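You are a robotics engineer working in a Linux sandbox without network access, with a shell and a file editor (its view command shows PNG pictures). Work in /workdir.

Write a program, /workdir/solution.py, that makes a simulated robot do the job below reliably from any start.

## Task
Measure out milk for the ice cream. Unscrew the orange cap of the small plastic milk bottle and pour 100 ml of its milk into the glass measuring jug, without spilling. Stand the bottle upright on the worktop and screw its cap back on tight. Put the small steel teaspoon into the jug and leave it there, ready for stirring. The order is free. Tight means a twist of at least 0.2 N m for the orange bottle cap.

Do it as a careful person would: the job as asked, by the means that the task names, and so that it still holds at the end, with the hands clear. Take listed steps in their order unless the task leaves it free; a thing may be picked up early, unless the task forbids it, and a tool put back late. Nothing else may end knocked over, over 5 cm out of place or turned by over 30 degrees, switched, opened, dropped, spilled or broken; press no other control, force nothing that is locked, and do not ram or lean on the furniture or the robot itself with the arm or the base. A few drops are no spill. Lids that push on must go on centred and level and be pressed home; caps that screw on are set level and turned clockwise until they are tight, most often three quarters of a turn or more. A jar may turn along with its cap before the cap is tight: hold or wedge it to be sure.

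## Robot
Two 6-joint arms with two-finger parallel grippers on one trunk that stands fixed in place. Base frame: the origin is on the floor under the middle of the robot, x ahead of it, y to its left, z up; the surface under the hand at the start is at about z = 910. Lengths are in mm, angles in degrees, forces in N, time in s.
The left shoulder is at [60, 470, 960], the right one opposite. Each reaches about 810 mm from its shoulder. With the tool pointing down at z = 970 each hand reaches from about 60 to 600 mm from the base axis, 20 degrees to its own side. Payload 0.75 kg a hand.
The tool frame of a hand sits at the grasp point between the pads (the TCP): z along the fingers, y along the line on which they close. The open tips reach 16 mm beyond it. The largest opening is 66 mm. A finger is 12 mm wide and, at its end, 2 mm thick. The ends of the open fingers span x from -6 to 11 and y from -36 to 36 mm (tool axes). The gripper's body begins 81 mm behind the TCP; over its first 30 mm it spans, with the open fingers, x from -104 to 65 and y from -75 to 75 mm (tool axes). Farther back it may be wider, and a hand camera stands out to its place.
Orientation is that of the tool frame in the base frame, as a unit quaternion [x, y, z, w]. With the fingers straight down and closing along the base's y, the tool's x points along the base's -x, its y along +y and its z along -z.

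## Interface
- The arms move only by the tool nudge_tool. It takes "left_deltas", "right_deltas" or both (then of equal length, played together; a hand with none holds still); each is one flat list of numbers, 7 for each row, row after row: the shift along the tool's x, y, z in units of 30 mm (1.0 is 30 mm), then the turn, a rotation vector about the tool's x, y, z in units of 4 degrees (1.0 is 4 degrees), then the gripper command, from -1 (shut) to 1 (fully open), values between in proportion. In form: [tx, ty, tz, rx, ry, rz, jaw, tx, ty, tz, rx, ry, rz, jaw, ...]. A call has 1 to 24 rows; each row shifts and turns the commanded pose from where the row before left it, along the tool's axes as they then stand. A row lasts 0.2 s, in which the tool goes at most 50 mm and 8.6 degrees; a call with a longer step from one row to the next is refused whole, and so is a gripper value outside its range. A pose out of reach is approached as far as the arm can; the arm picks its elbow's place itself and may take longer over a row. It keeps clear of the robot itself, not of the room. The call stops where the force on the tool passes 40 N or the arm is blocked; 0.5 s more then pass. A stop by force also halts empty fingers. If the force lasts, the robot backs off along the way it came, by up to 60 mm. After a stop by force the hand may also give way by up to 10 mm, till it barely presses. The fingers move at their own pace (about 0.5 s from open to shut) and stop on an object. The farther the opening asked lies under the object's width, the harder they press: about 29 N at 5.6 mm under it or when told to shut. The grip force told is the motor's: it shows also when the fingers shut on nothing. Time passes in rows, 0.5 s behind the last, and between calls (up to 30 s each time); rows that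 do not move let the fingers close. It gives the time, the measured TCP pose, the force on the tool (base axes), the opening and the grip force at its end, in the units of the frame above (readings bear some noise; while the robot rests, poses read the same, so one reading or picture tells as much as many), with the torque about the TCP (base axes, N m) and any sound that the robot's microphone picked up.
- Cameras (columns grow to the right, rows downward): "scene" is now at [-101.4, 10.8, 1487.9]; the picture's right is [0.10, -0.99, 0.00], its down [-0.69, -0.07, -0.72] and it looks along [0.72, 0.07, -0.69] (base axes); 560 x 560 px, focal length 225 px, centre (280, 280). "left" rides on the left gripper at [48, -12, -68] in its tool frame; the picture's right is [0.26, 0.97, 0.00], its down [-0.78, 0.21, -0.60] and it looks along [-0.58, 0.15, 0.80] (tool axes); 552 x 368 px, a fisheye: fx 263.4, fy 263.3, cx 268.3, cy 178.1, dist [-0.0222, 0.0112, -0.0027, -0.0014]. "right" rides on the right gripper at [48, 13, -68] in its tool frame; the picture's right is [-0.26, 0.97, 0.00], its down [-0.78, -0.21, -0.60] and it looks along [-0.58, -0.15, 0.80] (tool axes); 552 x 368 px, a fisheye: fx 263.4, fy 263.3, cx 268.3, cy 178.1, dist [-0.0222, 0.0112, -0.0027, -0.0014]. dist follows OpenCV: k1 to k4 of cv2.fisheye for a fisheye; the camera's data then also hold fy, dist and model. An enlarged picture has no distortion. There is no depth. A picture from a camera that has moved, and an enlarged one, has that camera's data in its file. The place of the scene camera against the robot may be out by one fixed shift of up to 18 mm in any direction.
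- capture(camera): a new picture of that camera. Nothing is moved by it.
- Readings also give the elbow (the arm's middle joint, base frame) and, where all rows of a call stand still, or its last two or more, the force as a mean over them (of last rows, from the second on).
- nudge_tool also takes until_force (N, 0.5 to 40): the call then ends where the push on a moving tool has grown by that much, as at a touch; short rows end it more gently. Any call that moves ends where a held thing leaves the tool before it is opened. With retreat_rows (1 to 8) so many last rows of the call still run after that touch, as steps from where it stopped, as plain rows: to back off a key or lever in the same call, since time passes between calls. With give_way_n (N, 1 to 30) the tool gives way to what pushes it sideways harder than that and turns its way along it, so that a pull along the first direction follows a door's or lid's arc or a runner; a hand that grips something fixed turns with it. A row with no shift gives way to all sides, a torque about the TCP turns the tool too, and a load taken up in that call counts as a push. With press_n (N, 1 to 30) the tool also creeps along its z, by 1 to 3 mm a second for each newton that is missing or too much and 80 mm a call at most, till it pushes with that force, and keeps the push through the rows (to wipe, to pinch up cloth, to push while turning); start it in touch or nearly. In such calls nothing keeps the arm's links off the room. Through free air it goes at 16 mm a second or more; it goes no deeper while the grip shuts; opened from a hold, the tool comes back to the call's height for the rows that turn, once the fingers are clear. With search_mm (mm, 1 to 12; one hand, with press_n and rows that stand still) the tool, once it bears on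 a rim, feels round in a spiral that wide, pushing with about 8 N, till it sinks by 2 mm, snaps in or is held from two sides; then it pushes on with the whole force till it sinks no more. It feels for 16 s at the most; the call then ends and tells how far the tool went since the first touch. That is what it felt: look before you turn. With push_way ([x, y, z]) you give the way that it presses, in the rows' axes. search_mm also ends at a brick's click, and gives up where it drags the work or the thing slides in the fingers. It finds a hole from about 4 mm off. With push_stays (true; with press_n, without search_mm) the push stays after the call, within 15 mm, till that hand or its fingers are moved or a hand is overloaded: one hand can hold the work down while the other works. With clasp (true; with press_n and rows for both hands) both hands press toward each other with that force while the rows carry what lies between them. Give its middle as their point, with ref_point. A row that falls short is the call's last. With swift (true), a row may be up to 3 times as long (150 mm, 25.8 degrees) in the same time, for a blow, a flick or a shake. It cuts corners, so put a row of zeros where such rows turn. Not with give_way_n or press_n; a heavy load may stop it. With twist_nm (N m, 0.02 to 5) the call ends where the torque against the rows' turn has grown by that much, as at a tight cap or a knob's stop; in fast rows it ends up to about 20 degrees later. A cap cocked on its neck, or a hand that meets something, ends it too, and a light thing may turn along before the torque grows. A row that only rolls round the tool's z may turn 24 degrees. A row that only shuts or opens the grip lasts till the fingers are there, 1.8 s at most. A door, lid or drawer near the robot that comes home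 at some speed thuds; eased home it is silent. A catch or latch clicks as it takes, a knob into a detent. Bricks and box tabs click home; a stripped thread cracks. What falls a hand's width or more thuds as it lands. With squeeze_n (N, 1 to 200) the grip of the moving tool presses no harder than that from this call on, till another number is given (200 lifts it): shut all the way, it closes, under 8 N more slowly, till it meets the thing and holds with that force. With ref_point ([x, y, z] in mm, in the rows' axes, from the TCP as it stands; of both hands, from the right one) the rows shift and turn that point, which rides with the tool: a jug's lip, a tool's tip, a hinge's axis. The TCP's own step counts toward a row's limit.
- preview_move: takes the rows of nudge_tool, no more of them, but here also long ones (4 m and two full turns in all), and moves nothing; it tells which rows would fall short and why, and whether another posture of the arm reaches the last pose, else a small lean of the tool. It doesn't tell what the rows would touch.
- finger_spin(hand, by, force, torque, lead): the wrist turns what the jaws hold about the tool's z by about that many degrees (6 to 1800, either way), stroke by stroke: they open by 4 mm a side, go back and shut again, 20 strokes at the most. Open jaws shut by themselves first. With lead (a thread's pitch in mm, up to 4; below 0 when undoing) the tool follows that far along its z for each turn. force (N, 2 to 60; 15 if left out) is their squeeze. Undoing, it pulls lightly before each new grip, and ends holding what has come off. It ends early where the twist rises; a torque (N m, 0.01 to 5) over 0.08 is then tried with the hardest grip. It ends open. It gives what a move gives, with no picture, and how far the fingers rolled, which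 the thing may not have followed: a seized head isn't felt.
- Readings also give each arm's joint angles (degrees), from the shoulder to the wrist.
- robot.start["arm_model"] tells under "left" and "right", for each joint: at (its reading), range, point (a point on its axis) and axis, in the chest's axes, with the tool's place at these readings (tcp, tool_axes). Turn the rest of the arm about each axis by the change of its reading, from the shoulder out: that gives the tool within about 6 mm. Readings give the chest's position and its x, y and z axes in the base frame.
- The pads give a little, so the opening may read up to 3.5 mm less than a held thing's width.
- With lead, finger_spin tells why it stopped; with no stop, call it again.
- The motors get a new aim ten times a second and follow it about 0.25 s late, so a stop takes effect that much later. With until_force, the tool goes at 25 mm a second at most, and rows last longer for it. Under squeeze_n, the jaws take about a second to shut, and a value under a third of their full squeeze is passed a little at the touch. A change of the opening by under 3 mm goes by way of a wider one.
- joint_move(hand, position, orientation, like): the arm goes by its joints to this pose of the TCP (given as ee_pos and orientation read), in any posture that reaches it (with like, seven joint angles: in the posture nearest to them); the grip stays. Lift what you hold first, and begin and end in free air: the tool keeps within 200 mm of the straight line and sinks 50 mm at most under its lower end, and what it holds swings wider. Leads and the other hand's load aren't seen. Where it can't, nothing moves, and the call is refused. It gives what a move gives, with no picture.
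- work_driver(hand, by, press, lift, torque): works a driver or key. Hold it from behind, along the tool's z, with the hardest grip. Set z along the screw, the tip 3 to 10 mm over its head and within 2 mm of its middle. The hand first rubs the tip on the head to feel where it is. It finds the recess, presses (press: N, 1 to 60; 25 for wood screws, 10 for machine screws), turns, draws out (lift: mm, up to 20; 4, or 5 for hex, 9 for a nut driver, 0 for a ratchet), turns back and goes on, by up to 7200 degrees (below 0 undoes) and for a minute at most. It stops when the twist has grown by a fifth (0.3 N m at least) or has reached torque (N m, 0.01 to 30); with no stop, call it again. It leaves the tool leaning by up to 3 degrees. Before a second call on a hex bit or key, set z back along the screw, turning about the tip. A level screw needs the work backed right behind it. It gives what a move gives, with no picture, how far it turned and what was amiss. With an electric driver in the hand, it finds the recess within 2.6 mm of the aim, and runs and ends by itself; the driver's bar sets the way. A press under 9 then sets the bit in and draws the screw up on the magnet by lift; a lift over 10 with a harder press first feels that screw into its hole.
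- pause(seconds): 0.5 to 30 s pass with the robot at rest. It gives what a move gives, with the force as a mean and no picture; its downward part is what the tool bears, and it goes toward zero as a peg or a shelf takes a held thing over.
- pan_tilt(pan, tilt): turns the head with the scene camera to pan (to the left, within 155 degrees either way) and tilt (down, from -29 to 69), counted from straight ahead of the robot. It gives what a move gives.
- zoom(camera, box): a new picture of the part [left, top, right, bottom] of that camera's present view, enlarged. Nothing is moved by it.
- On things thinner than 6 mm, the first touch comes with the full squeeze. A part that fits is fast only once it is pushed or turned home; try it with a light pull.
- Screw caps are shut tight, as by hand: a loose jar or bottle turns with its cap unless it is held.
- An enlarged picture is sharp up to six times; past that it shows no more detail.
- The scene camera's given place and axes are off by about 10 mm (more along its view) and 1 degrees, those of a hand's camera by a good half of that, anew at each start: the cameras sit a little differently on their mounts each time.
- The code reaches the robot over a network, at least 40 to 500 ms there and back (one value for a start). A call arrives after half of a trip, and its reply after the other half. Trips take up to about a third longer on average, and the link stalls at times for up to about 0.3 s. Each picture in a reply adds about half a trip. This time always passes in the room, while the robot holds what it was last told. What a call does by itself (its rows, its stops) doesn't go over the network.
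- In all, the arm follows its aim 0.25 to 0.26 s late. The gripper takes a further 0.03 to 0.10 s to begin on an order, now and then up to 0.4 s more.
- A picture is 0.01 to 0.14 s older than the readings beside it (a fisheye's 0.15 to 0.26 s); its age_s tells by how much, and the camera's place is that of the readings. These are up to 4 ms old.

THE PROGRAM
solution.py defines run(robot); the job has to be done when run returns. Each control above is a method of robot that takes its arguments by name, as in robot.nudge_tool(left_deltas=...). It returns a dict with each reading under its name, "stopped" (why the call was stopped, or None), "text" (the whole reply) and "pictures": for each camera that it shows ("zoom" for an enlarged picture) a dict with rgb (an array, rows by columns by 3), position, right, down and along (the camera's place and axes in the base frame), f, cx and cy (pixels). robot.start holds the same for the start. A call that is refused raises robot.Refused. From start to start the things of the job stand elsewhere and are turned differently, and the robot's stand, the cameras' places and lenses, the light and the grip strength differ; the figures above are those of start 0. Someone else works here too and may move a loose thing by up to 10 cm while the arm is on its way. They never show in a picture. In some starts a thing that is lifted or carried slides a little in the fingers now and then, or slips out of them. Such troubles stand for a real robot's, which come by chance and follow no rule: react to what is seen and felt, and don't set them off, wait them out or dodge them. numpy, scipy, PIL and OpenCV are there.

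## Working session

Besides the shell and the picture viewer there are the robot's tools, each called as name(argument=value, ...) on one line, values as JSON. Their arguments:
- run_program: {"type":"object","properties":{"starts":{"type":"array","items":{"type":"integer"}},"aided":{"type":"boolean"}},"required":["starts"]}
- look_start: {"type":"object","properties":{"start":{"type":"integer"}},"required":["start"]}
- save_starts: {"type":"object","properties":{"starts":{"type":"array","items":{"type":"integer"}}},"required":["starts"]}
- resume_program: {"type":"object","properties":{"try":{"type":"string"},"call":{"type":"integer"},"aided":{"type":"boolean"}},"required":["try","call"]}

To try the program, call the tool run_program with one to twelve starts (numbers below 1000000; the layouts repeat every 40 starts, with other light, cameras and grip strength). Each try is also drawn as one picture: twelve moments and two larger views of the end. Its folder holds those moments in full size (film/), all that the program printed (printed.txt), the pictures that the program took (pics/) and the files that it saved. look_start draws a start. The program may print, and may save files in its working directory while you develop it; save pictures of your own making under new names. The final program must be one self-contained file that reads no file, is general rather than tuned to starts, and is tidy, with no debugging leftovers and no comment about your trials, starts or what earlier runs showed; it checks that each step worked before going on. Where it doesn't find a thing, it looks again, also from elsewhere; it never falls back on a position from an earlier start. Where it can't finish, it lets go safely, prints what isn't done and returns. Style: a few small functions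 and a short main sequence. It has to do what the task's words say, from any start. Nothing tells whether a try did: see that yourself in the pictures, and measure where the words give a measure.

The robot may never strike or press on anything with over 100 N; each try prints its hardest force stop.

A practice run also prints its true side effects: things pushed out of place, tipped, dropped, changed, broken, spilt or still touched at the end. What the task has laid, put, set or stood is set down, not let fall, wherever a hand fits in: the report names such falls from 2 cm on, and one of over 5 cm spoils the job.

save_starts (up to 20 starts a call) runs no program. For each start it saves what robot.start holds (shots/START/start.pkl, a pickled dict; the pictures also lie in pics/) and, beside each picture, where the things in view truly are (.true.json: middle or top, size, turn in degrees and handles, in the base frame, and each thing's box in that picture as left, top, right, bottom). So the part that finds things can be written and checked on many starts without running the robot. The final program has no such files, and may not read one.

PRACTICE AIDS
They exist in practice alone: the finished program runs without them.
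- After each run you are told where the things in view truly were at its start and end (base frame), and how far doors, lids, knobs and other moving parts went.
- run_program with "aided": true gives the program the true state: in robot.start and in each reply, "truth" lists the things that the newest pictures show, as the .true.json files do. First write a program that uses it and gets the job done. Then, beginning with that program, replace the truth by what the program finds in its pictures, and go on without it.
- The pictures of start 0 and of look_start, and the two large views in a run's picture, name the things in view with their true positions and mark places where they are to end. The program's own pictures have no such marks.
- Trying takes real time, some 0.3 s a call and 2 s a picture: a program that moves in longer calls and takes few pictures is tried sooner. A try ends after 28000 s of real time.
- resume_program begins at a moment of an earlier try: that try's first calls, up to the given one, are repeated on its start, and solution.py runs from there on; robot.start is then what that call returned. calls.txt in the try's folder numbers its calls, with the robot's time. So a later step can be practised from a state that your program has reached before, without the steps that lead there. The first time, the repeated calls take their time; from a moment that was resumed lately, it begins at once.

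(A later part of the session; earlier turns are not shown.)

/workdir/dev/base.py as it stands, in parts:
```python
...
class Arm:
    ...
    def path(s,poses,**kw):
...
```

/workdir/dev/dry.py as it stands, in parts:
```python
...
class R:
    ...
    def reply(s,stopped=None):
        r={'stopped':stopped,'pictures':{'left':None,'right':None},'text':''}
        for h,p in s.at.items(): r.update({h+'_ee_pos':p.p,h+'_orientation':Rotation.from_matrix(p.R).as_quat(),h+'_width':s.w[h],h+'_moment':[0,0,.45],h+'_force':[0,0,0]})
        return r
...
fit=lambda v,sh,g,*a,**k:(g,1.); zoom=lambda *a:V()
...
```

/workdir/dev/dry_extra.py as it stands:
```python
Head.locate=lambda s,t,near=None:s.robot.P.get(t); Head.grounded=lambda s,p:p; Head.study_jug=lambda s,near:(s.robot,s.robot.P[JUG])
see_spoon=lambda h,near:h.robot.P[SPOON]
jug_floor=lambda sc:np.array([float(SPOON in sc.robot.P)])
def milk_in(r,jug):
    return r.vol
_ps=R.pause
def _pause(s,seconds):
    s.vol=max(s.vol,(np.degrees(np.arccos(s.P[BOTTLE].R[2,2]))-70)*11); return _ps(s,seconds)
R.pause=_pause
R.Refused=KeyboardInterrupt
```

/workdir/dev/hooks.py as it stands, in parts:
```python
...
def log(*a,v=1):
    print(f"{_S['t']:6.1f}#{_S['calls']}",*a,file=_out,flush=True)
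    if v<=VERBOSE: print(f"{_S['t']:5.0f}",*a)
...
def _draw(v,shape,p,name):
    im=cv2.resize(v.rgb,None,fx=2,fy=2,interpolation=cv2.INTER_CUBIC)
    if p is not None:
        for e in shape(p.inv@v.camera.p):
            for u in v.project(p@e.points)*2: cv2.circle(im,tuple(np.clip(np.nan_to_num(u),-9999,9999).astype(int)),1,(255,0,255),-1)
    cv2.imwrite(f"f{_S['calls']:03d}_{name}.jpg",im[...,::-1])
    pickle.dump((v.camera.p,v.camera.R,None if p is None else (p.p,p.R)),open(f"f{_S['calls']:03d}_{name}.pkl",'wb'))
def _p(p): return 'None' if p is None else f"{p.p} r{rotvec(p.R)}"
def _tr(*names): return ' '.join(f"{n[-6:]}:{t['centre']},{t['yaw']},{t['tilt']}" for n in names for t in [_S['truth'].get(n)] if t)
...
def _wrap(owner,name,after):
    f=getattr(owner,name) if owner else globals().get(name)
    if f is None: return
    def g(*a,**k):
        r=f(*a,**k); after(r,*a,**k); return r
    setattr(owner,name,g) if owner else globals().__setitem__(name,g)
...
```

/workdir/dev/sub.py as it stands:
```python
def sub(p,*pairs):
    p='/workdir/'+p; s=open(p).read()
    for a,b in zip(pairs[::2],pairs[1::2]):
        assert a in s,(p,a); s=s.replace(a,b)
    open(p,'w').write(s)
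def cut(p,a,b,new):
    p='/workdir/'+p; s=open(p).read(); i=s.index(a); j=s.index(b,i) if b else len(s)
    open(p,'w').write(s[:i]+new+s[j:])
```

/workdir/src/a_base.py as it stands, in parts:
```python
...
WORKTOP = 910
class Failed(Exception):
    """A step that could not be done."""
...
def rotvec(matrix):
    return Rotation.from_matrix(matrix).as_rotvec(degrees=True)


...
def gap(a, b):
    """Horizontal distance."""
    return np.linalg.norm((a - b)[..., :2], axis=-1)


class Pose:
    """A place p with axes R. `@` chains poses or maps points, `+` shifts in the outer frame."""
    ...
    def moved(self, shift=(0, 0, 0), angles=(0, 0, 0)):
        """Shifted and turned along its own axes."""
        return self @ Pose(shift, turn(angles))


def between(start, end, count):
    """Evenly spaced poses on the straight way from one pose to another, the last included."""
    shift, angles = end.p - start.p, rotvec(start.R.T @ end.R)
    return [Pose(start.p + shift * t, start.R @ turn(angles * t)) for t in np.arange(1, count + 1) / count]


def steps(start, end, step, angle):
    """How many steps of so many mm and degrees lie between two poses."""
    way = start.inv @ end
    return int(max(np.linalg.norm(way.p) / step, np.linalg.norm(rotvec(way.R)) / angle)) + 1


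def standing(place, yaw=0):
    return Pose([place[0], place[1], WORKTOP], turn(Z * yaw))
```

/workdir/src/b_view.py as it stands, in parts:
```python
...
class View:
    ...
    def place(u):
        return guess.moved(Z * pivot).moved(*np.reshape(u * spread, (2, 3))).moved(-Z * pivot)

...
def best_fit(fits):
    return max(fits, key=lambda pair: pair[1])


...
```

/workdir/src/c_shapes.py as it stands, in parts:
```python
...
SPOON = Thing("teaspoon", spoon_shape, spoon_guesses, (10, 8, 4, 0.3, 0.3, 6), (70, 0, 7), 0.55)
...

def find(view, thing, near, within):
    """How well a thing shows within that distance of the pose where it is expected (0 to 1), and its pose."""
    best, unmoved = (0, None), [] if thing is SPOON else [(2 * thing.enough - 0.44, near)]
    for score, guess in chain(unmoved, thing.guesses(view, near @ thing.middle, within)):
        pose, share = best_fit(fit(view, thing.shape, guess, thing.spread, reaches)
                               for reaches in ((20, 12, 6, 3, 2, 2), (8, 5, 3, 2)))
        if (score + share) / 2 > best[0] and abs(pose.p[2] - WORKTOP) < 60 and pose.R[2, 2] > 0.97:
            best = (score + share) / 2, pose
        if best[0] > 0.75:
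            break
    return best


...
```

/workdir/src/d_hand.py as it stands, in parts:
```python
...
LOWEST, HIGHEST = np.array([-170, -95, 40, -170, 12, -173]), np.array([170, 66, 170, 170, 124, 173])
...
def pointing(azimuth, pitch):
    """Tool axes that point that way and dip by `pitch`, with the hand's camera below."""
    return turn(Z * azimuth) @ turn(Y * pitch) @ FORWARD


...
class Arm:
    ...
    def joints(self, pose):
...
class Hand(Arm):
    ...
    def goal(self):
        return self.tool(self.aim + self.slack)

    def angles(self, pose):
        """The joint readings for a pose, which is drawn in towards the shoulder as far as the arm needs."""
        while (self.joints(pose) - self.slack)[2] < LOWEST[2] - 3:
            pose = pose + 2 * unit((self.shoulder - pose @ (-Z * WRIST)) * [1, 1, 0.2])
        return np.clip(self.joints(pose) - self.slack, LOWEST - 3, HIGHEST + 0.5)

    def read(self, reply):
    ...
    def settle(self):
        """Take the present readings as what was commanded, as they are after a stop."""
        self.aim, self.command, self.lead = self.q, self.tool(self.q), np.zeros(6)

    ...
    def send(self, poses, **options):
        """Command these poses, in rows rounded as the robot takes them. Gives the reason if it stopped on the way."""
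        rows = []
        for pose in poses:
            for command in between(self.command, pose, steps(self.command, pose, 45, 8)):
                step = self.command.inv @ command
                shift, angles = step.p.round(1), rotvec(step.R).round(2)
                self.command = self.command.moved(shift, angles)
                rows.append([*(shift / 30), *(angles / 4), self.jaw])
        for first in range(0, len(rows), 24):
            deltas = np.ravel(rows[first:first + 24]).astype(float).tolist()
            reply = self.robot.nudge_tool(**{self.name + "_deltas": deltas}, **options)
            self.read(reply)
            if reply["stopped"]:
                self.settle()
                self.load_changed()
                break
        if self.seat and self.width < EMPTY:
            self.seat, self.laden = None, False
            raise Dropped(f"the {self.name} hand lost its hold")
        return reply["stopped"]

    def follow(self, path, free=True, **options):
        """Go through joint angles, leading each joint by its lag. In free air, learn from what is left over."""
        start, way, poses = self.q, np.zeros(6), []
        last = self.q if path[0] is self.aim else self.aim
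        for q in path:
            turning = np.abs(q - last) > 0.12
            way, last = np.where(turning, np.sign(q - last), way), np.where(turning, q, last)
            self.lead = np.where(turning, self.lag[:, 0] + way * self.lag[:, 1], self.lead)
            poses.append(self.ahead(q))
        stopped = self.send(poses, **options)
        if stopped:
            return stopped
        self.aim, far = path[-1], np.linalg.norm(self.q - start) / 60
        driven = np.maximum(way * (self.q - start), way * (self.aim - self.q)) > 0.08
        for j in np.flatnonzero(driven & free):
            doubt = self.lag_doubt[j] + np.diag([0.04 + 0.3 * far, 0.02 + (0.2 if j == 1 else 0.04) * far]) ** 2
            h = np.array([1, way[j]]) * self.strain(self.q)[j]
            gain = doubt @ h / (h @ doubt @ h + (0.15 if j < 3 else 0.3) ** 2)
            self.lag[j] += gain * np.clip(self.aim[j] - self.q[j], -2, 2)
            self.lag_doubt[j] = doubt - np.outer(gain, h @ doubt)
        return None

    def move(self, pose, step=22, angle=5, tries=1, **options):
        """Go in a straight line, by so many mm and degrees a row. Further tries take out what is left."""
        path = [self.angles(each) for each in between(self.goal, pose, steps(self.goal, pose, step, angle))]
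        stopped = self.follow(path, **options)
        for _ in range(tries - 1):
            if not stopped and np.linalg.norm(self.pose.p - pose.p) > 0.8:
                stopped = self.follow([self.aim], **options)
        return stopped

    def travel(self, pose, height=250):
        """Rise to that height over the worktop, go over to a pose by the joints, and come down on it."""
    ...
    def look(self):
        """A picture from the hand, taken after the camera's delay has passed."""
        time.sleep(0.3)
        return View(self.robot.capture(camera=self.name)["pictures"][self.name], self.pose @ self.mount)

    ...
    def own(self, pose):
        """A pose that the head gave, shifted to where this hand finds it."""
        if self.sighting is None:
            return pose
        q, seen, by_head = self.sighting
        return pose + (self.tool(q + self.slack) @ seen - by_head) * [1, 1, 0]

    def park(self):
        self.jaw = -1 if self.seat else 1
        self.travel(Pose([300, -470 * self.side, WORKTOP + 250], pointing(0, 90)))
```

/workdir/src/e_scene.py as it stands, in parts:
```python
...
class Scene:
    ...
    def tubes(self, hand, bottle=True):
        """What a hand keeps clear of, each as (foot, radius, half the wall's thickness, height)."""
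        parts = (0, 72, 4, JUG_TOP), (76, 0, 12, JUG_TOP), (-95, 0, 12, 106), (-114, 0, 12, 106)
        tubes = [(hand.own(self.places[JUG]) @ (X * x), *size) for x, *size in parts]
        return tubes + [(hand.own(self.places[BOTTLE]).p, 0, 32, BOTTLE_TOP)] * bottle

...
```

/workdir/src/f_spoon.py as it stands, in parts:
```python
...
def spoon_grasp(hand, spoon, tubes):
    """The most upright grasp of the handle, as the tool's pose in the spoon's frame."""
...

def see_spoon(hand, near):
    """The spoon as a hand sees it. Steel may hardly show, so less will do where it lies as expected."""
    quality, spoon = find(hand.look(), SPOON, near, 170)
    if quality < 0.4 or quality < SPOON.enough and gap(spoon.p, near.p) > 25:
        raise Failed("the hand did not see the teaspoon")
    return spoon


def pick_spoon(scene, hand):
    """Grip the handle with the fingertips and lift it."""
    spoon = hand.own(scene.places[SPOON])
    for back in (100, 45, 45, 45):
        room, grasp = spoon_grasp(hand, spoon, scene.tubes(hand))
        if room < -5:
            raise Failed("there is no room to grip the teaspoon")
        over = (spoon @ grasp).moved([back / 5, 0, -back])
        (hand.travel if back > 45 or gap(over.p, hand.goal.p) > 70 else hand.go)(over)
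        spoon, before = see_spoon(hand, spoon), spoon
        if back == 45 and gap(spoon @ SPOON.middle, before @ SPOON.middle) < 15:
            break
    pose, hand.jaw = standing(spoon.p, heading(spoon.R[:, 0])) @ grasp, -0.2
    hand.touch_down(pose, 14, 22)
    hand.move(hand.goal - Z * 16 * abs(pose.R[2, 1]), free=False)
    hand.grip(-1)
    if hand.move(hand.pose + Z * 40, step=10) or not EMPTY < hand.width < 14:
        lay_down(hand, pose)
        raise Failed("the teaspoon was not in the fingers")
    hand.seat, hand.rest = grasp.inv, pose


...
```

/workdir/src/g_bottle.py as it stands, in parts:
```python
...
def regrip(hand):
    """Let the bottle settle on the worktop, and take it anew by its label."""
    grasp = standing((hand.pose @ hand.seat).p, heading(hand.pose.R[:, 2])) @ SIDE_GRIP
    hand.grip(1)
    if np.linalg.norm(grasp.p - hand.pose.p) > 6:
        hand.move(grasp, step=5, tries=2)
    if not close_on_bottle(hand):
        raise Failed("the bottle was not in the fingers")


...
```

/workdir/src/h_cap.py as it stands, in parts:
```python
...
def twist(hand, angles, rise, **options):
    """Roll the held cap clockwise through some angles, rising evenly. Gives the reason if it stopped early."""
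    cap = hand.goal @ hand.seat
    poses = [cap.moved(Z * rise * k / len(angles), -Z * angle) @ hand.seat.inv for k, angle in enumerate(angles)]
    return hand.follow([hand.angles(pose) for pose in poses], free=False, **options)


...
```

```bash
cd /workdir; for s in 177 3012 160 188 196 11041 179; do echo == $s; f=runs/066_start$s/log.txt; n=$(grep -n "MARK m2" $f | cut -d: -f1); [ $s = 177 ] && k=16 || k=9; sed -n "$((n-k)),$((n))p" $f | grep -E "p=|touch|grip|seat" | cut -c1-170 | sed 's/  */ /g'; n=$(grep -n " tight" $f | cut -d: -f1); sed -n "$((n+4)),$((n+5))p" $f| cut -c1-170 | sed 's/  */ /g'; grep capseat $f | tail -1 | cut -c1-170 | sed 's/  */ /g'; done
```

```text
== 177
 420.2#232 l p=[ 375.1 -158.7 1016.1] dp=[-1.4 -0.5 0.4] dR=[ 0.2 0.2 -0.1] q=[ 72 41 67 -101 31 107] F=[1.3, -4.1, 2.8] M=[-0.02, 0.18, -0.26] w=56.9
 421.2#233 l p=[ 374.8 -159.4 997.2] dp=[-1.7 -1.2 -0.5] dR=[ 0.2 0.1 -0.3] q=[ 72 42 68 -105 31 112] F=[0.5, -3.8, 2.6] M=[0.0, 0.17, -0.28] w=56.9
 422.0#234 l p=[ 376. -158.7 991.5] dp=[-0.5 -0.5 -1.2] dR=[ 0.1 -0.2 -0. ] q=[ 72 43 69 -107 32 114] F=[1.2, -2.2, 2.8] M=[0.01, 0.17, -0.27] w=56.9
 422.8#235 l p=[ 376. -158.6 987.7] dp=[-0.5 -0.3 -0. ] dR=[ 0.1 -0.2 0. ] q=[ 72 43 69 -108 32 115] F=[1.2, -4.6, 3.3] M=[-0.01, 0.2, -0.29] w=56.9
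 423.6#236 l p=[ 376. -158.4 985. ] dp=[-0.5 -0.2 2.4] dR=[-0.1 -0.3 0. ] q=[ 72 43 69 -109 32 116] F=[1.8, -5.1, 4.2] M=[0.07, 0.28, -0.23] w=56.9
 424.4#237 l p=[ 376.2 -158.6 985. ] dp=[-0.3 -0.4 7.3] dR=[-0.4 -0.5 0.1] q=[ 72 44 69 -110 32 117] F=[-1.3, 2.9, 6.8] M=[0.14, 0.41, -0.25] w=57.0
 425.2#238 l touch True [-0.3 -0.5 -0.6]
 427.7#239 l grip 1 66.1
 428.9#240 l p=[ 372.8 -151.1 971.5] dp=[ 3.3 1.4 -6.5] dR=[ 0.8 -0.3 0.4] q=[ 72 43 72 -108 33 116] F=[9.1, -21.9, -7.1] M=[-0.03, -0.2, 0.27] w=66.1
 429.8#241 l p=[ 369.1 -152.8 977.1] dp=[-0.4 -0.4 -0.9] dR=[-0.3 0.3 0. ] q=[ 72 42 72 -108 32 117] F=[6.0, -19.2, -7.0] M=[-0.06, -0.14, 0.25] w=66.1
 431.2#242 l grip -1 59.8
 431.2#243 l seat True 59.8 (array([ 0.4, -0.3, 67.5]), array([-0.9, 0.9, 0.1])) bottle:[368.0, -147.0, 1000.0],-147.0,0
 588.2#340 l grip 1 65.9
 590.8#341 l p=[ 336.4 -130.2 979.6] dp=[-2. -1.1 -9.9] dR=[ 0.9 -0.2 -0.2] q=[ 75 36 82 -112 35 122] F=[6.6, -20.9, -5.5] M=[0.08, 0.26, -0.18] w=65.9
 558.6#329 r capseat 39.5 [ 0.9 -0.1 7. ] le cap:[365.0, -145.0, 1112.0],164.0,1 bottle:[365.0, -146.0, 1009.0],-148.0,1
== 3012
 387.9#215 l p=[ 390.6 -135.4 976.9] dp=[-0.9 -0.7 8.1] dR=[-0.8 -0.6 -0.2] q=[ 70 41 74 -108 33 119] F=[1.2, -5.4, 6.1] M=[0.04, 0.38, -0.21] w=58.4
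 388.7#216 l touch True [-1. -0.9 0.2]
 390.2#217 l grip 1 66.3
 391.6#218 l grip -1 58.4
 391.6#219 l seat True 58.4 (array([ 4.4, -0.1, 66.5]), array([ 1. , -0.9, -0.2])) bottle:[375.0, -139.0, 1000.0],-65.0,0
 547.0#306 l grip 1 65.9
 549.6#307 l p=[ 363.7 -114.3 985.6] dp=[ 1.6 -0.7 1.9] dR=[-0.1 -0.9 0.1] q=[ 72 35 84 -113 37 125] F=[8.6, -20.3, -4.8] M=[0.08, 0.26, -0.17] w=65.9
 516.7#295 r capseat 38.5 [-0. -0. 10.3] le cap:[375.0, -138.0, 1104.0],-103.0,0 bottle:[374.0, -139.0, 1000.0],-65.0,0
== 160
 378.7#206 l p=[ 390.3 -149.9 977.2] dp=[ 0.3 -0.4 7.7] dR=[-0.2 -0.6 0.1] q=[ 70 44 69 -111 33 123] F=[-0.6, 2.9, 6.8] M=[0.23, 0.37, -0.24] w=58.4
 379.8#207 l touch True [ 0.2 -0.2 -0.1]
 381.0#208 l grip 1 65.7
 382.5#209 l grip -1 58.6
 382.5#210 l seat True 58.6 (array([ 1.6, -0.1, 68.1]), array([-0.5, -2.3, 0.1])) bottle:[387.0, -145.0, 1000.0],21.0,0
 527.3#290 l grip 1 65.8
 529.8#291 l p=[ 358.4 -130.7 986.6] dp=[-1.2 -1.7 4.3] dR=[-0.5 -0.4 -0.5] q=[ 73 38 80 -116 37 130] F=[7.4, -20.7, -5.0] M=[0.15, 0.24, -0.22] w=65.8
 497.8#279 r capseat 38.9 [ 0.3 -0.1 5.6] le cap:[385.0, -145.0, 1104.0],-23.0,1 bottle:[385.0, -146.0, 1000.0],20.0,0
== 188
 348.3#202 r p=[386.2 137.8 975.3] dp=[0.5 0.4 6.5] dR=[ 0.4 -0.5 0. ] q=[ 70 41 74 -107 33 121] F=[-4.3, -9.6, 6.7] M=[-0.08, 0.34, 0.31] w=58.3
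 349.1#203 r touch True [ 0.5 0.4 -1.4]
 350.3#204 r grip 1 65.7
 351.7#205 r grip -1 58.3
 351.7#206 r seat True 58.3 (array([ 3.8, -0.3, 63.4]), array([-1.7, 2.2, 0.1])) bottle:[369.0, 142.0, 1000.0],-147.0,0
 522.0#320 r grip 1 66.0
 524.4#321 r p=[362.2 118. 984.5] dp=[2.6 1.4 3.5] dR=[ 0.3 -0.4 0. ] q=[ 72 35 83 -111 36 126] F=[7.3, 20.1, -6.4] M=[-0.05, 0.29, 0.24] w=66.0
 493.3#309 l capseat 39.5 [0.1 0.3 6.2] le cap:[372.0, 141.0, 1104.0],173.0,1 bottle:[371.0, 141.0, 1000.0],-147.0,0
== 196
 411.4#217 l p=[ 387.7 -138.1 979.8] dp=[-0.9 -0.8 8. ] dR=[-0.5 -0.4 -0.4] q=[ 70 41 74 -110 33 122] F=[2.1, -4.6, 6.2] M=[0.19, 0.41, -0.33] w=58.5
 412.4#218 l touch True [-0.8 -0.6 -0. ]
 414.3#219 l grip 1 66.1
 415.8#220 l grip -1 58.5
 415.8#221 l seat True 58.5 (array([ 3.1, 0.2, 69.4]), array([-0.3, -1.5, 0.1])) bottle:[371.0, -141.0, 1000.0],-7.0,0
 583.8#318 l grip 1 66.2
 586.5#319 l p=[ 361.3 -114.4 978.6] dp=[ 0.7 0.3 -3.2] dR=[ 0.2 -0.4 -0.2] q=[ 72 35 85 -115 37 129] F=[7.4, -21.0, -5.4] M=[0.1, 0.36, -0.31] w=66.2
 553.3#307 r capseat 38.3 [ 0.4 -0. 7.1] le cap:[372.0, -139.0, 1105.0],-48.0,1 bottle:[372.0, -138.0, 1000.0],-5.0,1
== 11041
 461.3#246 r p=[372.9 158.4 976.7] dp=[ 4.7 -1.8 8.1] dR=[ 0.4 -0.4 -0.6] q=[ 71 43 70 -107 30 116] F=[-0.2, -1.5, 4.9] M=[-0.14, 0.34, 0.27] w=58.3
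 462.2#247 r touch True [ 4.8 -1.8 0. ]
 464.6#248 r grip 1 66.2
 466.0#249 r grip -1 58.8
 466.0#250 r seat True 58.8 (array([ 4.8, -0.2, 66.1]), array([ 0.9, 0.7, -0.1])) bottle:[369.0, 152.0, 1000.0],83.0,0
 619.0#337 r grip 1 66.0
 621.5#338 r p=[343.3 137.8 986.5] dp=[-2.7 2.7 2.3] dR=[-0.5 -0.8 0.7] q=[ 74 36 81 -112 33 120] F=[8.3, 19.2, -5.9] M=[-0.08, 0.24, 0.25] w=66.0
 588.4#326 l capseat 38.8 [0.2 0.5 6.2] le cap:[370.0, 152.0, 1104.0],40.0,1 bottle:[370.0, 152.0, 1000.0],83.0,1
== 179
 382.6#218 l p=[ 378. -147. 975.8] dp=[1.2 0.6 8. ] dR=[-0.6 -0.5 0. ] q=[ 71 42 73 -111 32 119] F=[1.9, -3.4, 6.4] M=[0.16, 0.44, -0.29] w=58.6
 383.5#219 l touch True [ 1.3 0.5 -0. ]
 384.7#220 l grip 1 66.3
 386.1#221 l grip -1 58.7
 386.1#222 l seat True 58.7 (array([ 4. , 0.1, 65.6]), array([ 0.1, -0.9, -0. ])) bottle:[366.0, -145.0, 1000.0],-84.0,0
 516.6#294 l grip 1 66.0
 519.2#295 l p=[ 349.7 -124.9 984.9] dp=[ 0.2 -0.6 1.9] dR=[-0.3 -0.8 -0.1] q=[ 73 36 84 -116 37 125] F=[7.6, -21.3, -5.2] M=[0.07, 0.28, -0.23] w=66.0
 487.6#283 r capseat 38.6 [-0.4 -0. 9.7] le cap:[366.0, -144.0, 1105.0],-127.0,0 bottle:[366.0, -145.0, 1000.0],-84.0,0
```

```bash
cd /workdir; python3 - <<'E'
import sys; sys.path.insert(0,'dev')
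from sub import sub,cut
sub('src/c_shapes.py','''def find(view, thing, near, within):''','''def track(view, thing, guess):
    """A thing's pose close to a guess, and the share of its outline that was seen."""
    return best_fit(fit(view, thing.shape, guess, thing.spread, reaches)
                    for reaches in ((20, 12, 6, 3, 2, 2), (8, 5, 3, 2)))


def find(view, thing, near, within):''','''        pose, share = best_fit(fit(view, thing.shape, guess, thing.spread, reaches)
                               for reaches in ((20, 12, 6, 3, 2, 2), (8, 5, 3, 2)))
''','''        pose, share = track(view, thing, guess)
''')
sub('src/d_hand.py','''    def angles(self, pose):
        """The joint readings for a pose, which is drawn in towards the shoulder as far as the arm needs."""
''','''    def angles(self, pose, near=0):
        """The joint readings for a pose, within half a turn of `near`. It is drawn in as far as the arm needs."""
''','''        return np.clip(self.joints(pose) - self.slack, LOWEST - 3, HIGHEST + 0.5)
''','''        q = self.joints(pose) - self.slack
        return np.clip(q - 360 * np.round((q - near) / 360), LOWEST - 3, HIGHEST + 0.5)
''','''            if reply["stopped"]:
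                self.settle()''','''            stopped = reply["stopped"] or "out of reach" in reply["text"]
            if stopped:
                self.settle()''','''        return reply["stopped"]
''','''        return stopped
''','Gives the reason if it stopped on the way."""','Tells if it stopped or fell short."""',
'''        path = [self.angles(each) for each in between(self.goal, pose, steps(self.goal, pose, step, angle))]
''','''        path = [self.angles(each, self.aim) for each in between(self.goal, pose, steps(self.goal, pose, step, angle))]
''')
sub('src/h_cap.py','Gives the reason if it stopped early.','Tells if it stopped early.')
sub('src/g_bottle.py','''        hand.move(grasp, step=5, tries=2)
''','''        hand.move(grasp + Z * 6, step=5, tries=2)
        hand.move(grasp, step=3)
''','''"""Let the bottle settle on the worktop, and take it anew by its label."""''','''"""Let the bottle settle on the worktop, and take it anew by its label, coming down so as not to pull it up."""''')
cut('src/f_spoon.py','def see_spoon(','    pose, hand.jaw = standing(spoon.p','''def hover(scene, hand, spoon, back):
    """Take a hand to so many mm before its grasp of the spoon. Gives the grasp."""
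    room, grasp = spoon_grasp(hand, spoon, scene.tubes(hand))
    if room < -5:
        raise Failed("there is no room to grip the teaspoon")
    over = (spoon @ grasp).moved([back / 5, 0, -back])
    (hand.travel if steps(hand.goal, over, 90, 30) > 1 else hand.go)(over)
    return grasp


def approach_spoon(scene, hand):
    """Find the spoon from above, and check from close by that it still lies there. Gives its pose and the grasp.

    Steel may hardly show, so less will do where it lies as expected, or is found twice at the same place.
    """
    spoon = hand.own(scene.places[SPOON])
    for again in range(4):
        hover(scene, hand, spoon, 100)
        expected, (quality, spoon) = spoon, find(hand.look(), SPOON, spoon, 170)
        if quality < 0.4 or quality < SPOON.enough and gap(spoon.p, expected.p) > 25:
            break
        grasp = hover(scene, hand, spoon, 45)
        close, share = track(hand.look(), SPOON, spoon)
        if share > 0.38:
            return close, grasp
        if again and gap(spoon.p, expected.p) < 10:
            return spoon, grasp
    raise Failed("the hand did not see the teaspoon")


def pick_spoon(scene, hand):
    """Grip the handle with the fingertips and lift it."""
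    spoon, grasp = approach_spoon(scene, hand)
''')
E
cat >> dev/hooks.py <<'E'
_wrap(None,'track',lambda r,view,thing,guess:(log('track',round(r[1],2),_p(r[0]),'d',r[0].p-guess.p,_tr('teaspoon'),v=1),_draw(view,thing.shape,r[0],'track')) if sys._getframe(2).f_code.co_name!='find' else 0)
E
cat > dev/x4.py <<'E'
def measure_out_milk(scene,to_do):
    h=scene.hands[1]
    h.travel(Pose([380,-200,WORKTOP+200],pointing(-110,90))); log('q',h.q.round(),v=0)
    for pose in between(h.command,h.command.moved(angles=Z*60),3): log('raw',h.send([pose]),h.q.round(),v=0)
    h.park(); log('parked',h.pose.p-h.goal.p,rotvec(h.pose.R@h.goal.R.T),v=0)
    h.travel(Pose([380,-200,WORKTOP+200],pointing(-110,90))); log('q',h.q.round(),h.pose.p-h.goal.p,v=0)
    log('wrap',h.move(h.goal.moved(angles=Z*60)),h.q.round(),h.pose.p-h.goal.p,v=0)
    h.park(); log('parked',h.pose.p-h.goal.p,rotvec(h.pose.R@h.goal.R.T),v=0)
_wrap(None,'approach_spoon',lambda r,s,h:log('approached',v=1))
E
dev/b.sh 0 dev/x4.py
python3 dev/dry.py - "[0]" 2>&1 | tail -5
```

```text
  File "<string>", line 177, in find
  File "<string>", line 129, in spoon_guesses
  File "<string>", line 108, in top_view
AttributeError: 'V' object has no attribute 'sample'
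```

```bash
cd /workdir; cat dev/dry.py
```

```text
"""Dry run of the whole program on a perfect kinematic robot with perfect perception: python errors, path clearances."""
exec(open('/workdir/dev/mock.py').read().split("if __name__")[0])
import traceback
class R:
    Refused=Exception
    def __init__(s,n,rng=None):
        sc,T=mk(n); s.P=dict(sc.places); s.pot=standing(T['quartz worktop']['top']).p+[31,506,0] if 'quartz worktop' in T else np.array([661,666,910.])
        if rng:
            for t in s.P:
                if rng.random()<.5:
                    for _ in range(50):
                        d=turn(Z*rng.uniform(0,360))@X*rng.uniform(30,100); q=s.P[t]+d
                        if 330<(q@t.middle)[0]<690 and all(gap(q@t.middle,s.P[o]@o.middle)>160 for o in s.P if o is not t): s.P[t]=q; break
        s.cmd={h:Pose([300,y,1158],pointing(0,90)) for h,y in(('left',470),('right',-470))}; s.at=dict(s.cmd); s.arm={'left':Arm(-1),'right':Arm(1)}
        s.w={h:66 for h in s.cmd}; s.held={h:None for h in s.cmd}; s.low={}; s.t=0; s.calls=0; s.cap=True; s.start=s.reply(); s.vol=0
    def reply(s,stopped=None):
        r={'stopped':stopped,'pictures':{'left':None,'right':None},'text':''}
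        for h,p in s.at.items(): r.update({h+'_ee_pos':p.p,h+'_orientation':Rotation.from_matrix(p.R).as_quat(),h+'_width':s.w[h],h+'_moment':[0,0,.45],h+'_force':[0,0,0]})
        return r
    def note(s,k,v):
        f=sys._getframe(2)
        while f.f_code.co_name in('send','follow','move','go','travel','grip','touch_down','nudge_tool','twist'): f=f.f_back
        if v<s.low.get(k,(99,))[0]: s.low[k]=(v,f.f_code.co_name)
    def pause(s,seconds): s.t+=seconds; return s.reply()
    def nudge_tool(s,left_deltas=None,right_deltas=None,twist_nm=None,**k):
        h='left' if left_deltas else 'right'; o='right' if left_deltas else 'left'; rows=np.reshape(left_deltas or right_deltas,(-1,7)); s.calls+=1; s.t+=.5; A=s.arm[h]
        assert len(rows)<=24
        for r in rows:
            assert np.linalg.norm(r[:3])*30<=50 and np.linalg.norm(r[3:6])*4<=8.6 and abs(r[6])<=1; s.t+=.2
            q0=A.joints(s.cmd[h]); p=s.cmd[h]=s.cmd[h].moved(r[:3]*30,r[3:6]*4); q=A.joints(p); s.note('jump',40-np.abs(q-q0).max())
            foot=(p@s.held[h][1]).p[2] if s.held[h] and s.held[h][0] is BOTTLE and (p@s.held[h][1]).R[2,2]>.9 else (p@(Z*16))[2]
            if twist_nm and h in s.__dict__.get('tw',{}) and (s.tw.__setitem__(h,s.tw[h]+r[5]*4) or s.tw[h]>272): s.at[h]=p; s.cap=True; return s.reply('the torque grew')
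            if twist_nm: s.__dict__.setdefault('tw',{h:0})
            p=s.at[h]=p+Z*max(910-foot,0)
            if r[6]>-1:
                s.w[h]=33*(1+r[6])
                if s.held[h] and s.held[h][0] is SPOON and gap(p.p,s.P[JUG].p)<70: s.P.pop(SPOON)
                s.held[h]=None
            elif not s.held[h]:
                s.w[h]=0
                if gap(p.p,s.P[BOTTLE].p)<8: s.w[h],s.held[h]=(58.7,(BOTTLE,p.inv@s.P[BOTTLE])) if p.p[2]<1000 else (38.7,('cap',None))
                elif SPOON in s.P and gap(p@(Z*16),s.P[SPOON]@(X*38))<14: s.w[h],s.held[h]=7,(SPOON,p.inv@s.P[SPOON])
            if s.held[h] and s.held[h][1]: s.P[s.held[h][0]]=p@s.held[h][1]
            J=s.P[JUG]; jt=[(J@(X*x),*z) for x,*z in((0,72,4,116),(76,0,12,116),(-95,0,12,106),(-114,0,12,106))]
            def balls(h):
                A=s.arm[h]; p=s.at[h]; return np.r_[p@HAND_BALLS[:,:3],np.linspace(p@(-Z*200),A.elbow(A.joints(p)),7)],np.r_[HAND_BALLS[:,3],[40]*7]
            def clear(b,rad,T): return min((np.hypot(*np.maximum([np.abs(gap(b,f)-r)-w,b[:,2]-910-H],0))-rad).min() for f,r,w,H in T)
            b,rad=balls(h); s.note('jug',clear(b,rad,jt)); s.note('table',(b[2:,2]-rad[2:]-910).min()); s.note('pot',clear(b,rad,[(s.pot,0,125,165)]))
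            B=s.P[BOTTLE]
            if not(s.held[h] and s.held[h][0] is BOTTLE): s.note('bottle',clear(b[2:],rad[2:],[(B.p,0,32,184)])); 
            else: bb=B@(Z*np.array([[31],[70],[110],[155]])); s.note('b-jug',clear(bb,31,jt)); s.note('b-pot',clear(bb,31,[(s.pot,0,125,135)]))
            c,rc=balls(o); s.note('arms',(np.linalg.norm(b[:,None]-c,axis=2)-rad[:,None]-rc).min())
            s.note('q',min((q-[-175,-104,30,-175,5,-175]).min(),([175,70,178,175,126,175]-q).min())+15)
        return s.reply()
class V:
    def __init__(s,*a): s.camera=Pose()
time.sleep=lambda t:0
Hand.find_mount=lambda s,p:Pose(); Hand.look=lambda s:V()
Hand.locate=lambda s,t,near,fresh=False:s.robot.P[t]
def _hi(s,robot): s.robot=robot; s.wide=V()
Head.__init__=_hi; Head.standing=lambda s,t,near=None:s.robot.P.get(t); Head.zoom=lambda s,*a,**k:V()
fit=lambda v,sh,g,*a,**k:(g,1.); zoom=lambda *a:V()
def sweep(v,sh,poses,*a):
    return {held_bottle_shape:poses[-10] if len(poses)>10 else None,held_cap_shape:poses[6*17+4] if len(poses)>106 else None}.get(sh) or poses[len(poses)//2]
_in=Hand.__init__
def _hin(s,*a): _in(s,*a); s.lag*=0
Hand.__init__=_hin
log=lambda *a,**k:0; mark=log; _tr=lambda *a:''; _TN={}
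if os.path.exists('/workdir/dev/dry_extra.py') if (os:=__import__('os')) else 0: exec(open('/workdir/dev/dry_extra.py').read())
if sys.argv[1]!='-': exec(open(sys.argv[1]).read())
for n in eval(sys.argv[2]):
    r=R(n%40,np.random.default_rng(n) if n>=40 else None)
    try: (globals().get('test') or run)(r); e=''
    except Exception: e=traceback.format_exc()[-330:]
    bad={k:f"{v[0]:.0f}@{v[1]}" for k,v in r.low.items() if v[0]<{'table':4,'jug':6,'bottle':10,'jump':15}.get(k,14)}
    if bad or e or n==0: print(n,r.calls,round(r.t),bad,e)
```

```bash
cd /workdir; cat dev/dry_extra.py; cat dev/mock.py | head -30; python3 dev/dry.py - "[0]" 2>&1 | tail -20
```

```text
Head.locate=lambda s,t,near=None:s.robot.P.get(t); Head.grounded=lambda s,p:p; Head.study_jug=lambda s,near:(s.robot,s.robot.P[JUG])
see_spoon=lambda h,near:h.robot.P[SPOON]
jug_floor=lambda sc:np.array([float(SPOON in sc.robot.P)])
def milk_in(r,jug):
    return r.vol
_ps=R.pause
def _pause(s,seconds):
    s.vol=max(s.vol,(np.degrees(np.arccos(s.P[BOTTLE].R[2,2]))-70)*11); return _ps(s,seconds)
R.pause=_pause
R.Refused=KeyboardInterrupt
"""Kinematic dry run of the planning over all layouts (perception = truth)."""
import glob,json,pickle,sys
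for _f in sorted(glob.glob('/workdir/src/*.py')): exec(open(_f).read())
np.set_printoptions(precision=0,suppress=True,linewidth=200)
def truth(n):
    T={}
    for f in glob.glob(f'/workdir/shots/{n}/pics/*.true.json'):
        d=json.load(open(f)); d=d if isinstance(d,list) else d.get('things',d)
        T.update({t['name']:t for t in d})
    return T
def true_pose(t):
    n=t['name']; return standing(t['centre'],t['yaw']).moved([24 if 'jug' in n else -70 if 'spoon' in n else 0,0,0])
def mk(n):
    T=truth(n); s=object.__new__(Scene); s.hands=[]
    for name in('left','right'):
        h=object.__new__(Hand); Arm.__init__(h,1 if name=='right' else -1); h.name=name; h.sighting=None; h.slack=np.zeros(6); h.seat=None; s.hands.append(h)
    s.places={SPOON:true_pose(T['teaspoon']),JUG:true_pose(T['glass measuring jug']),BOTTLE:true_pose(T['small milk bottle'])}
    return s,T
if __name__=='__main__':
  for n in range(40):
    s,T=mk(n); J=s.places[JUG]; B=s.places[BOTTLE]
    h,relay=spoon_plan(s); r,g=spoon_grasp(h,s.places[SPOON],s.tubes(h))
    sp=f"{h.name[0]} g{r:3.0f} up{abs(g.R[2,2]):.2f} "+('relay' if relay else f"d{spoon_drop(h,g,J,s.tubes(h))[0]:3.0f} ")
    P,H=sorted(s.hands,key=lambda h:gap(h.shoulder,J.p)); W=workplace(s,P,H); t=s.tubes(P,False)
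    P.seat=SIDE_GRIP.inv; az=pouring_azimuth(P,J,t)
    print(n,'J',J.p[:2],'B',B.p[:2],sp,'| P',P.name[0],'fetch',*[f"{side_grasp(k,B.p,t)[0]:4.0f}" for k in(P,H)],'W',W[:2],*[f"{side_grasp(k,W,t)[0]:3.0f}" for k in(P,H)],f"top{H.room(top_grasp(H,W,0)+Z*20,t):3.0f} az{az:4.0f} r{min(P.room(tipping(P,J,az,k),t) for k in(0,50,90)):4.0f}")
0 3 8 {} ne 84, in retry
  File "<string>", line 138, in put_spoon_in_jug
  File "<string>", line 86, in pick_spoon
  File "<string>", line 72, in approach_spoon
  File "<string>", line 177, in find
  File "<string>", line 129, in spoon_guesses
  File "<string>", line 108, in top_view
AttributeError: 'V' object has no attribute 'sample'
```

```bash
cd /workdir; sed -i 's/^see_spoon=.*/find=lambda v,t,near,within:(1.,v.robot.P[t]); Hand.look=lambda s:(lambda v:(setattr(v,"robot",s.robot),v)[1])(V())/' dev/dry_extra.py; time python3 dev/dry.py - "range(0,80)" 2>&1 | grep -v "^The jug\|^All done" | cut -c1-200 | tail -40
```

```text
40 133 340 {'arms': '13@screw_on'} 
41 130 327 {'jug': '3@stand_spoon', 'arms': '13@screw_on'} 
42 134 340 {'jug': '6@stand_spoon', 'arms': '13@screw_on'} 
43 133 343 {'arms': '13@screw_on'} 
44 137 356 {'arms': '13@screw_on'} 
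45 134 336 {'arms': '13@screw_on'} 
46 133 334 {'arms': '13@screw_on'} 
47 136 352 {'arms': '13@screw_on'} 
48 137 356 {'arms': '13@screw_on'} 
49 135 346 {'arms': '13@screw_on'} 
50 133 343 {'arms': '13@screw_on'} 
51 136 352 {'arms': '13@screw_on'} 
52 135 337 {'arms': '13@screw_on'} 
53 133 344 {'arms': '13@screw_on'} 
54 136 349 {'arms': '13@screw_on'} 
55 160 384 {'arms': '13@screw_on'} 
56 134 343 {'arms': '13@screw_on'} 
57 134 338 {'arms': '13@screw_on'} 
58 136 350 {'arms': '13@screw_on'} 
59 133 334 {'arms': '13@screw_on'} 
60 133 343 {'arms': '13@screw_on'} 
61 135 345 {'arms': '13@screw_on'} 
62 135 346 {'arms': '13@screw_on'} 
63 131 340 {'arms': '13@screw_on'} 
64 132 336 {'arms': '13@screw_on'} 
65 132 336 {'arms': '13@screw_on'} 
66 156 372 {'arms': '13@screw_on'} 
67 134 343 {'arms': '13@screw_on'} 
68 127 321 {'arms': '13@screw_on'} 
69 136 349 {'arms': '13@screw_on'} 
70 156 370 {'arms': '13@screw_on'} 
71 131 332 {'arms': '13@screw_on'} 
72 159 384 {'arms': '13@screw_on'} 
73 159 376 {'jug': '6@stand_spoon', 'arms': '13@screw_on'} 
74 130 336 {'arms': '13@screw_on'} 
75 157 373 {'arms': '13@screw_on'} 
76 132 336 {'arms': '13@screw_on'} 
77 133 340 {'arms': '13@screw_on'} 
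78 131 330 {'arms': '13@screw_on'} 
79 134 339 {'arms': '13@screw_on'} 
real	9m23.876s
user	8m51.264s
sys	0m0.328s
```

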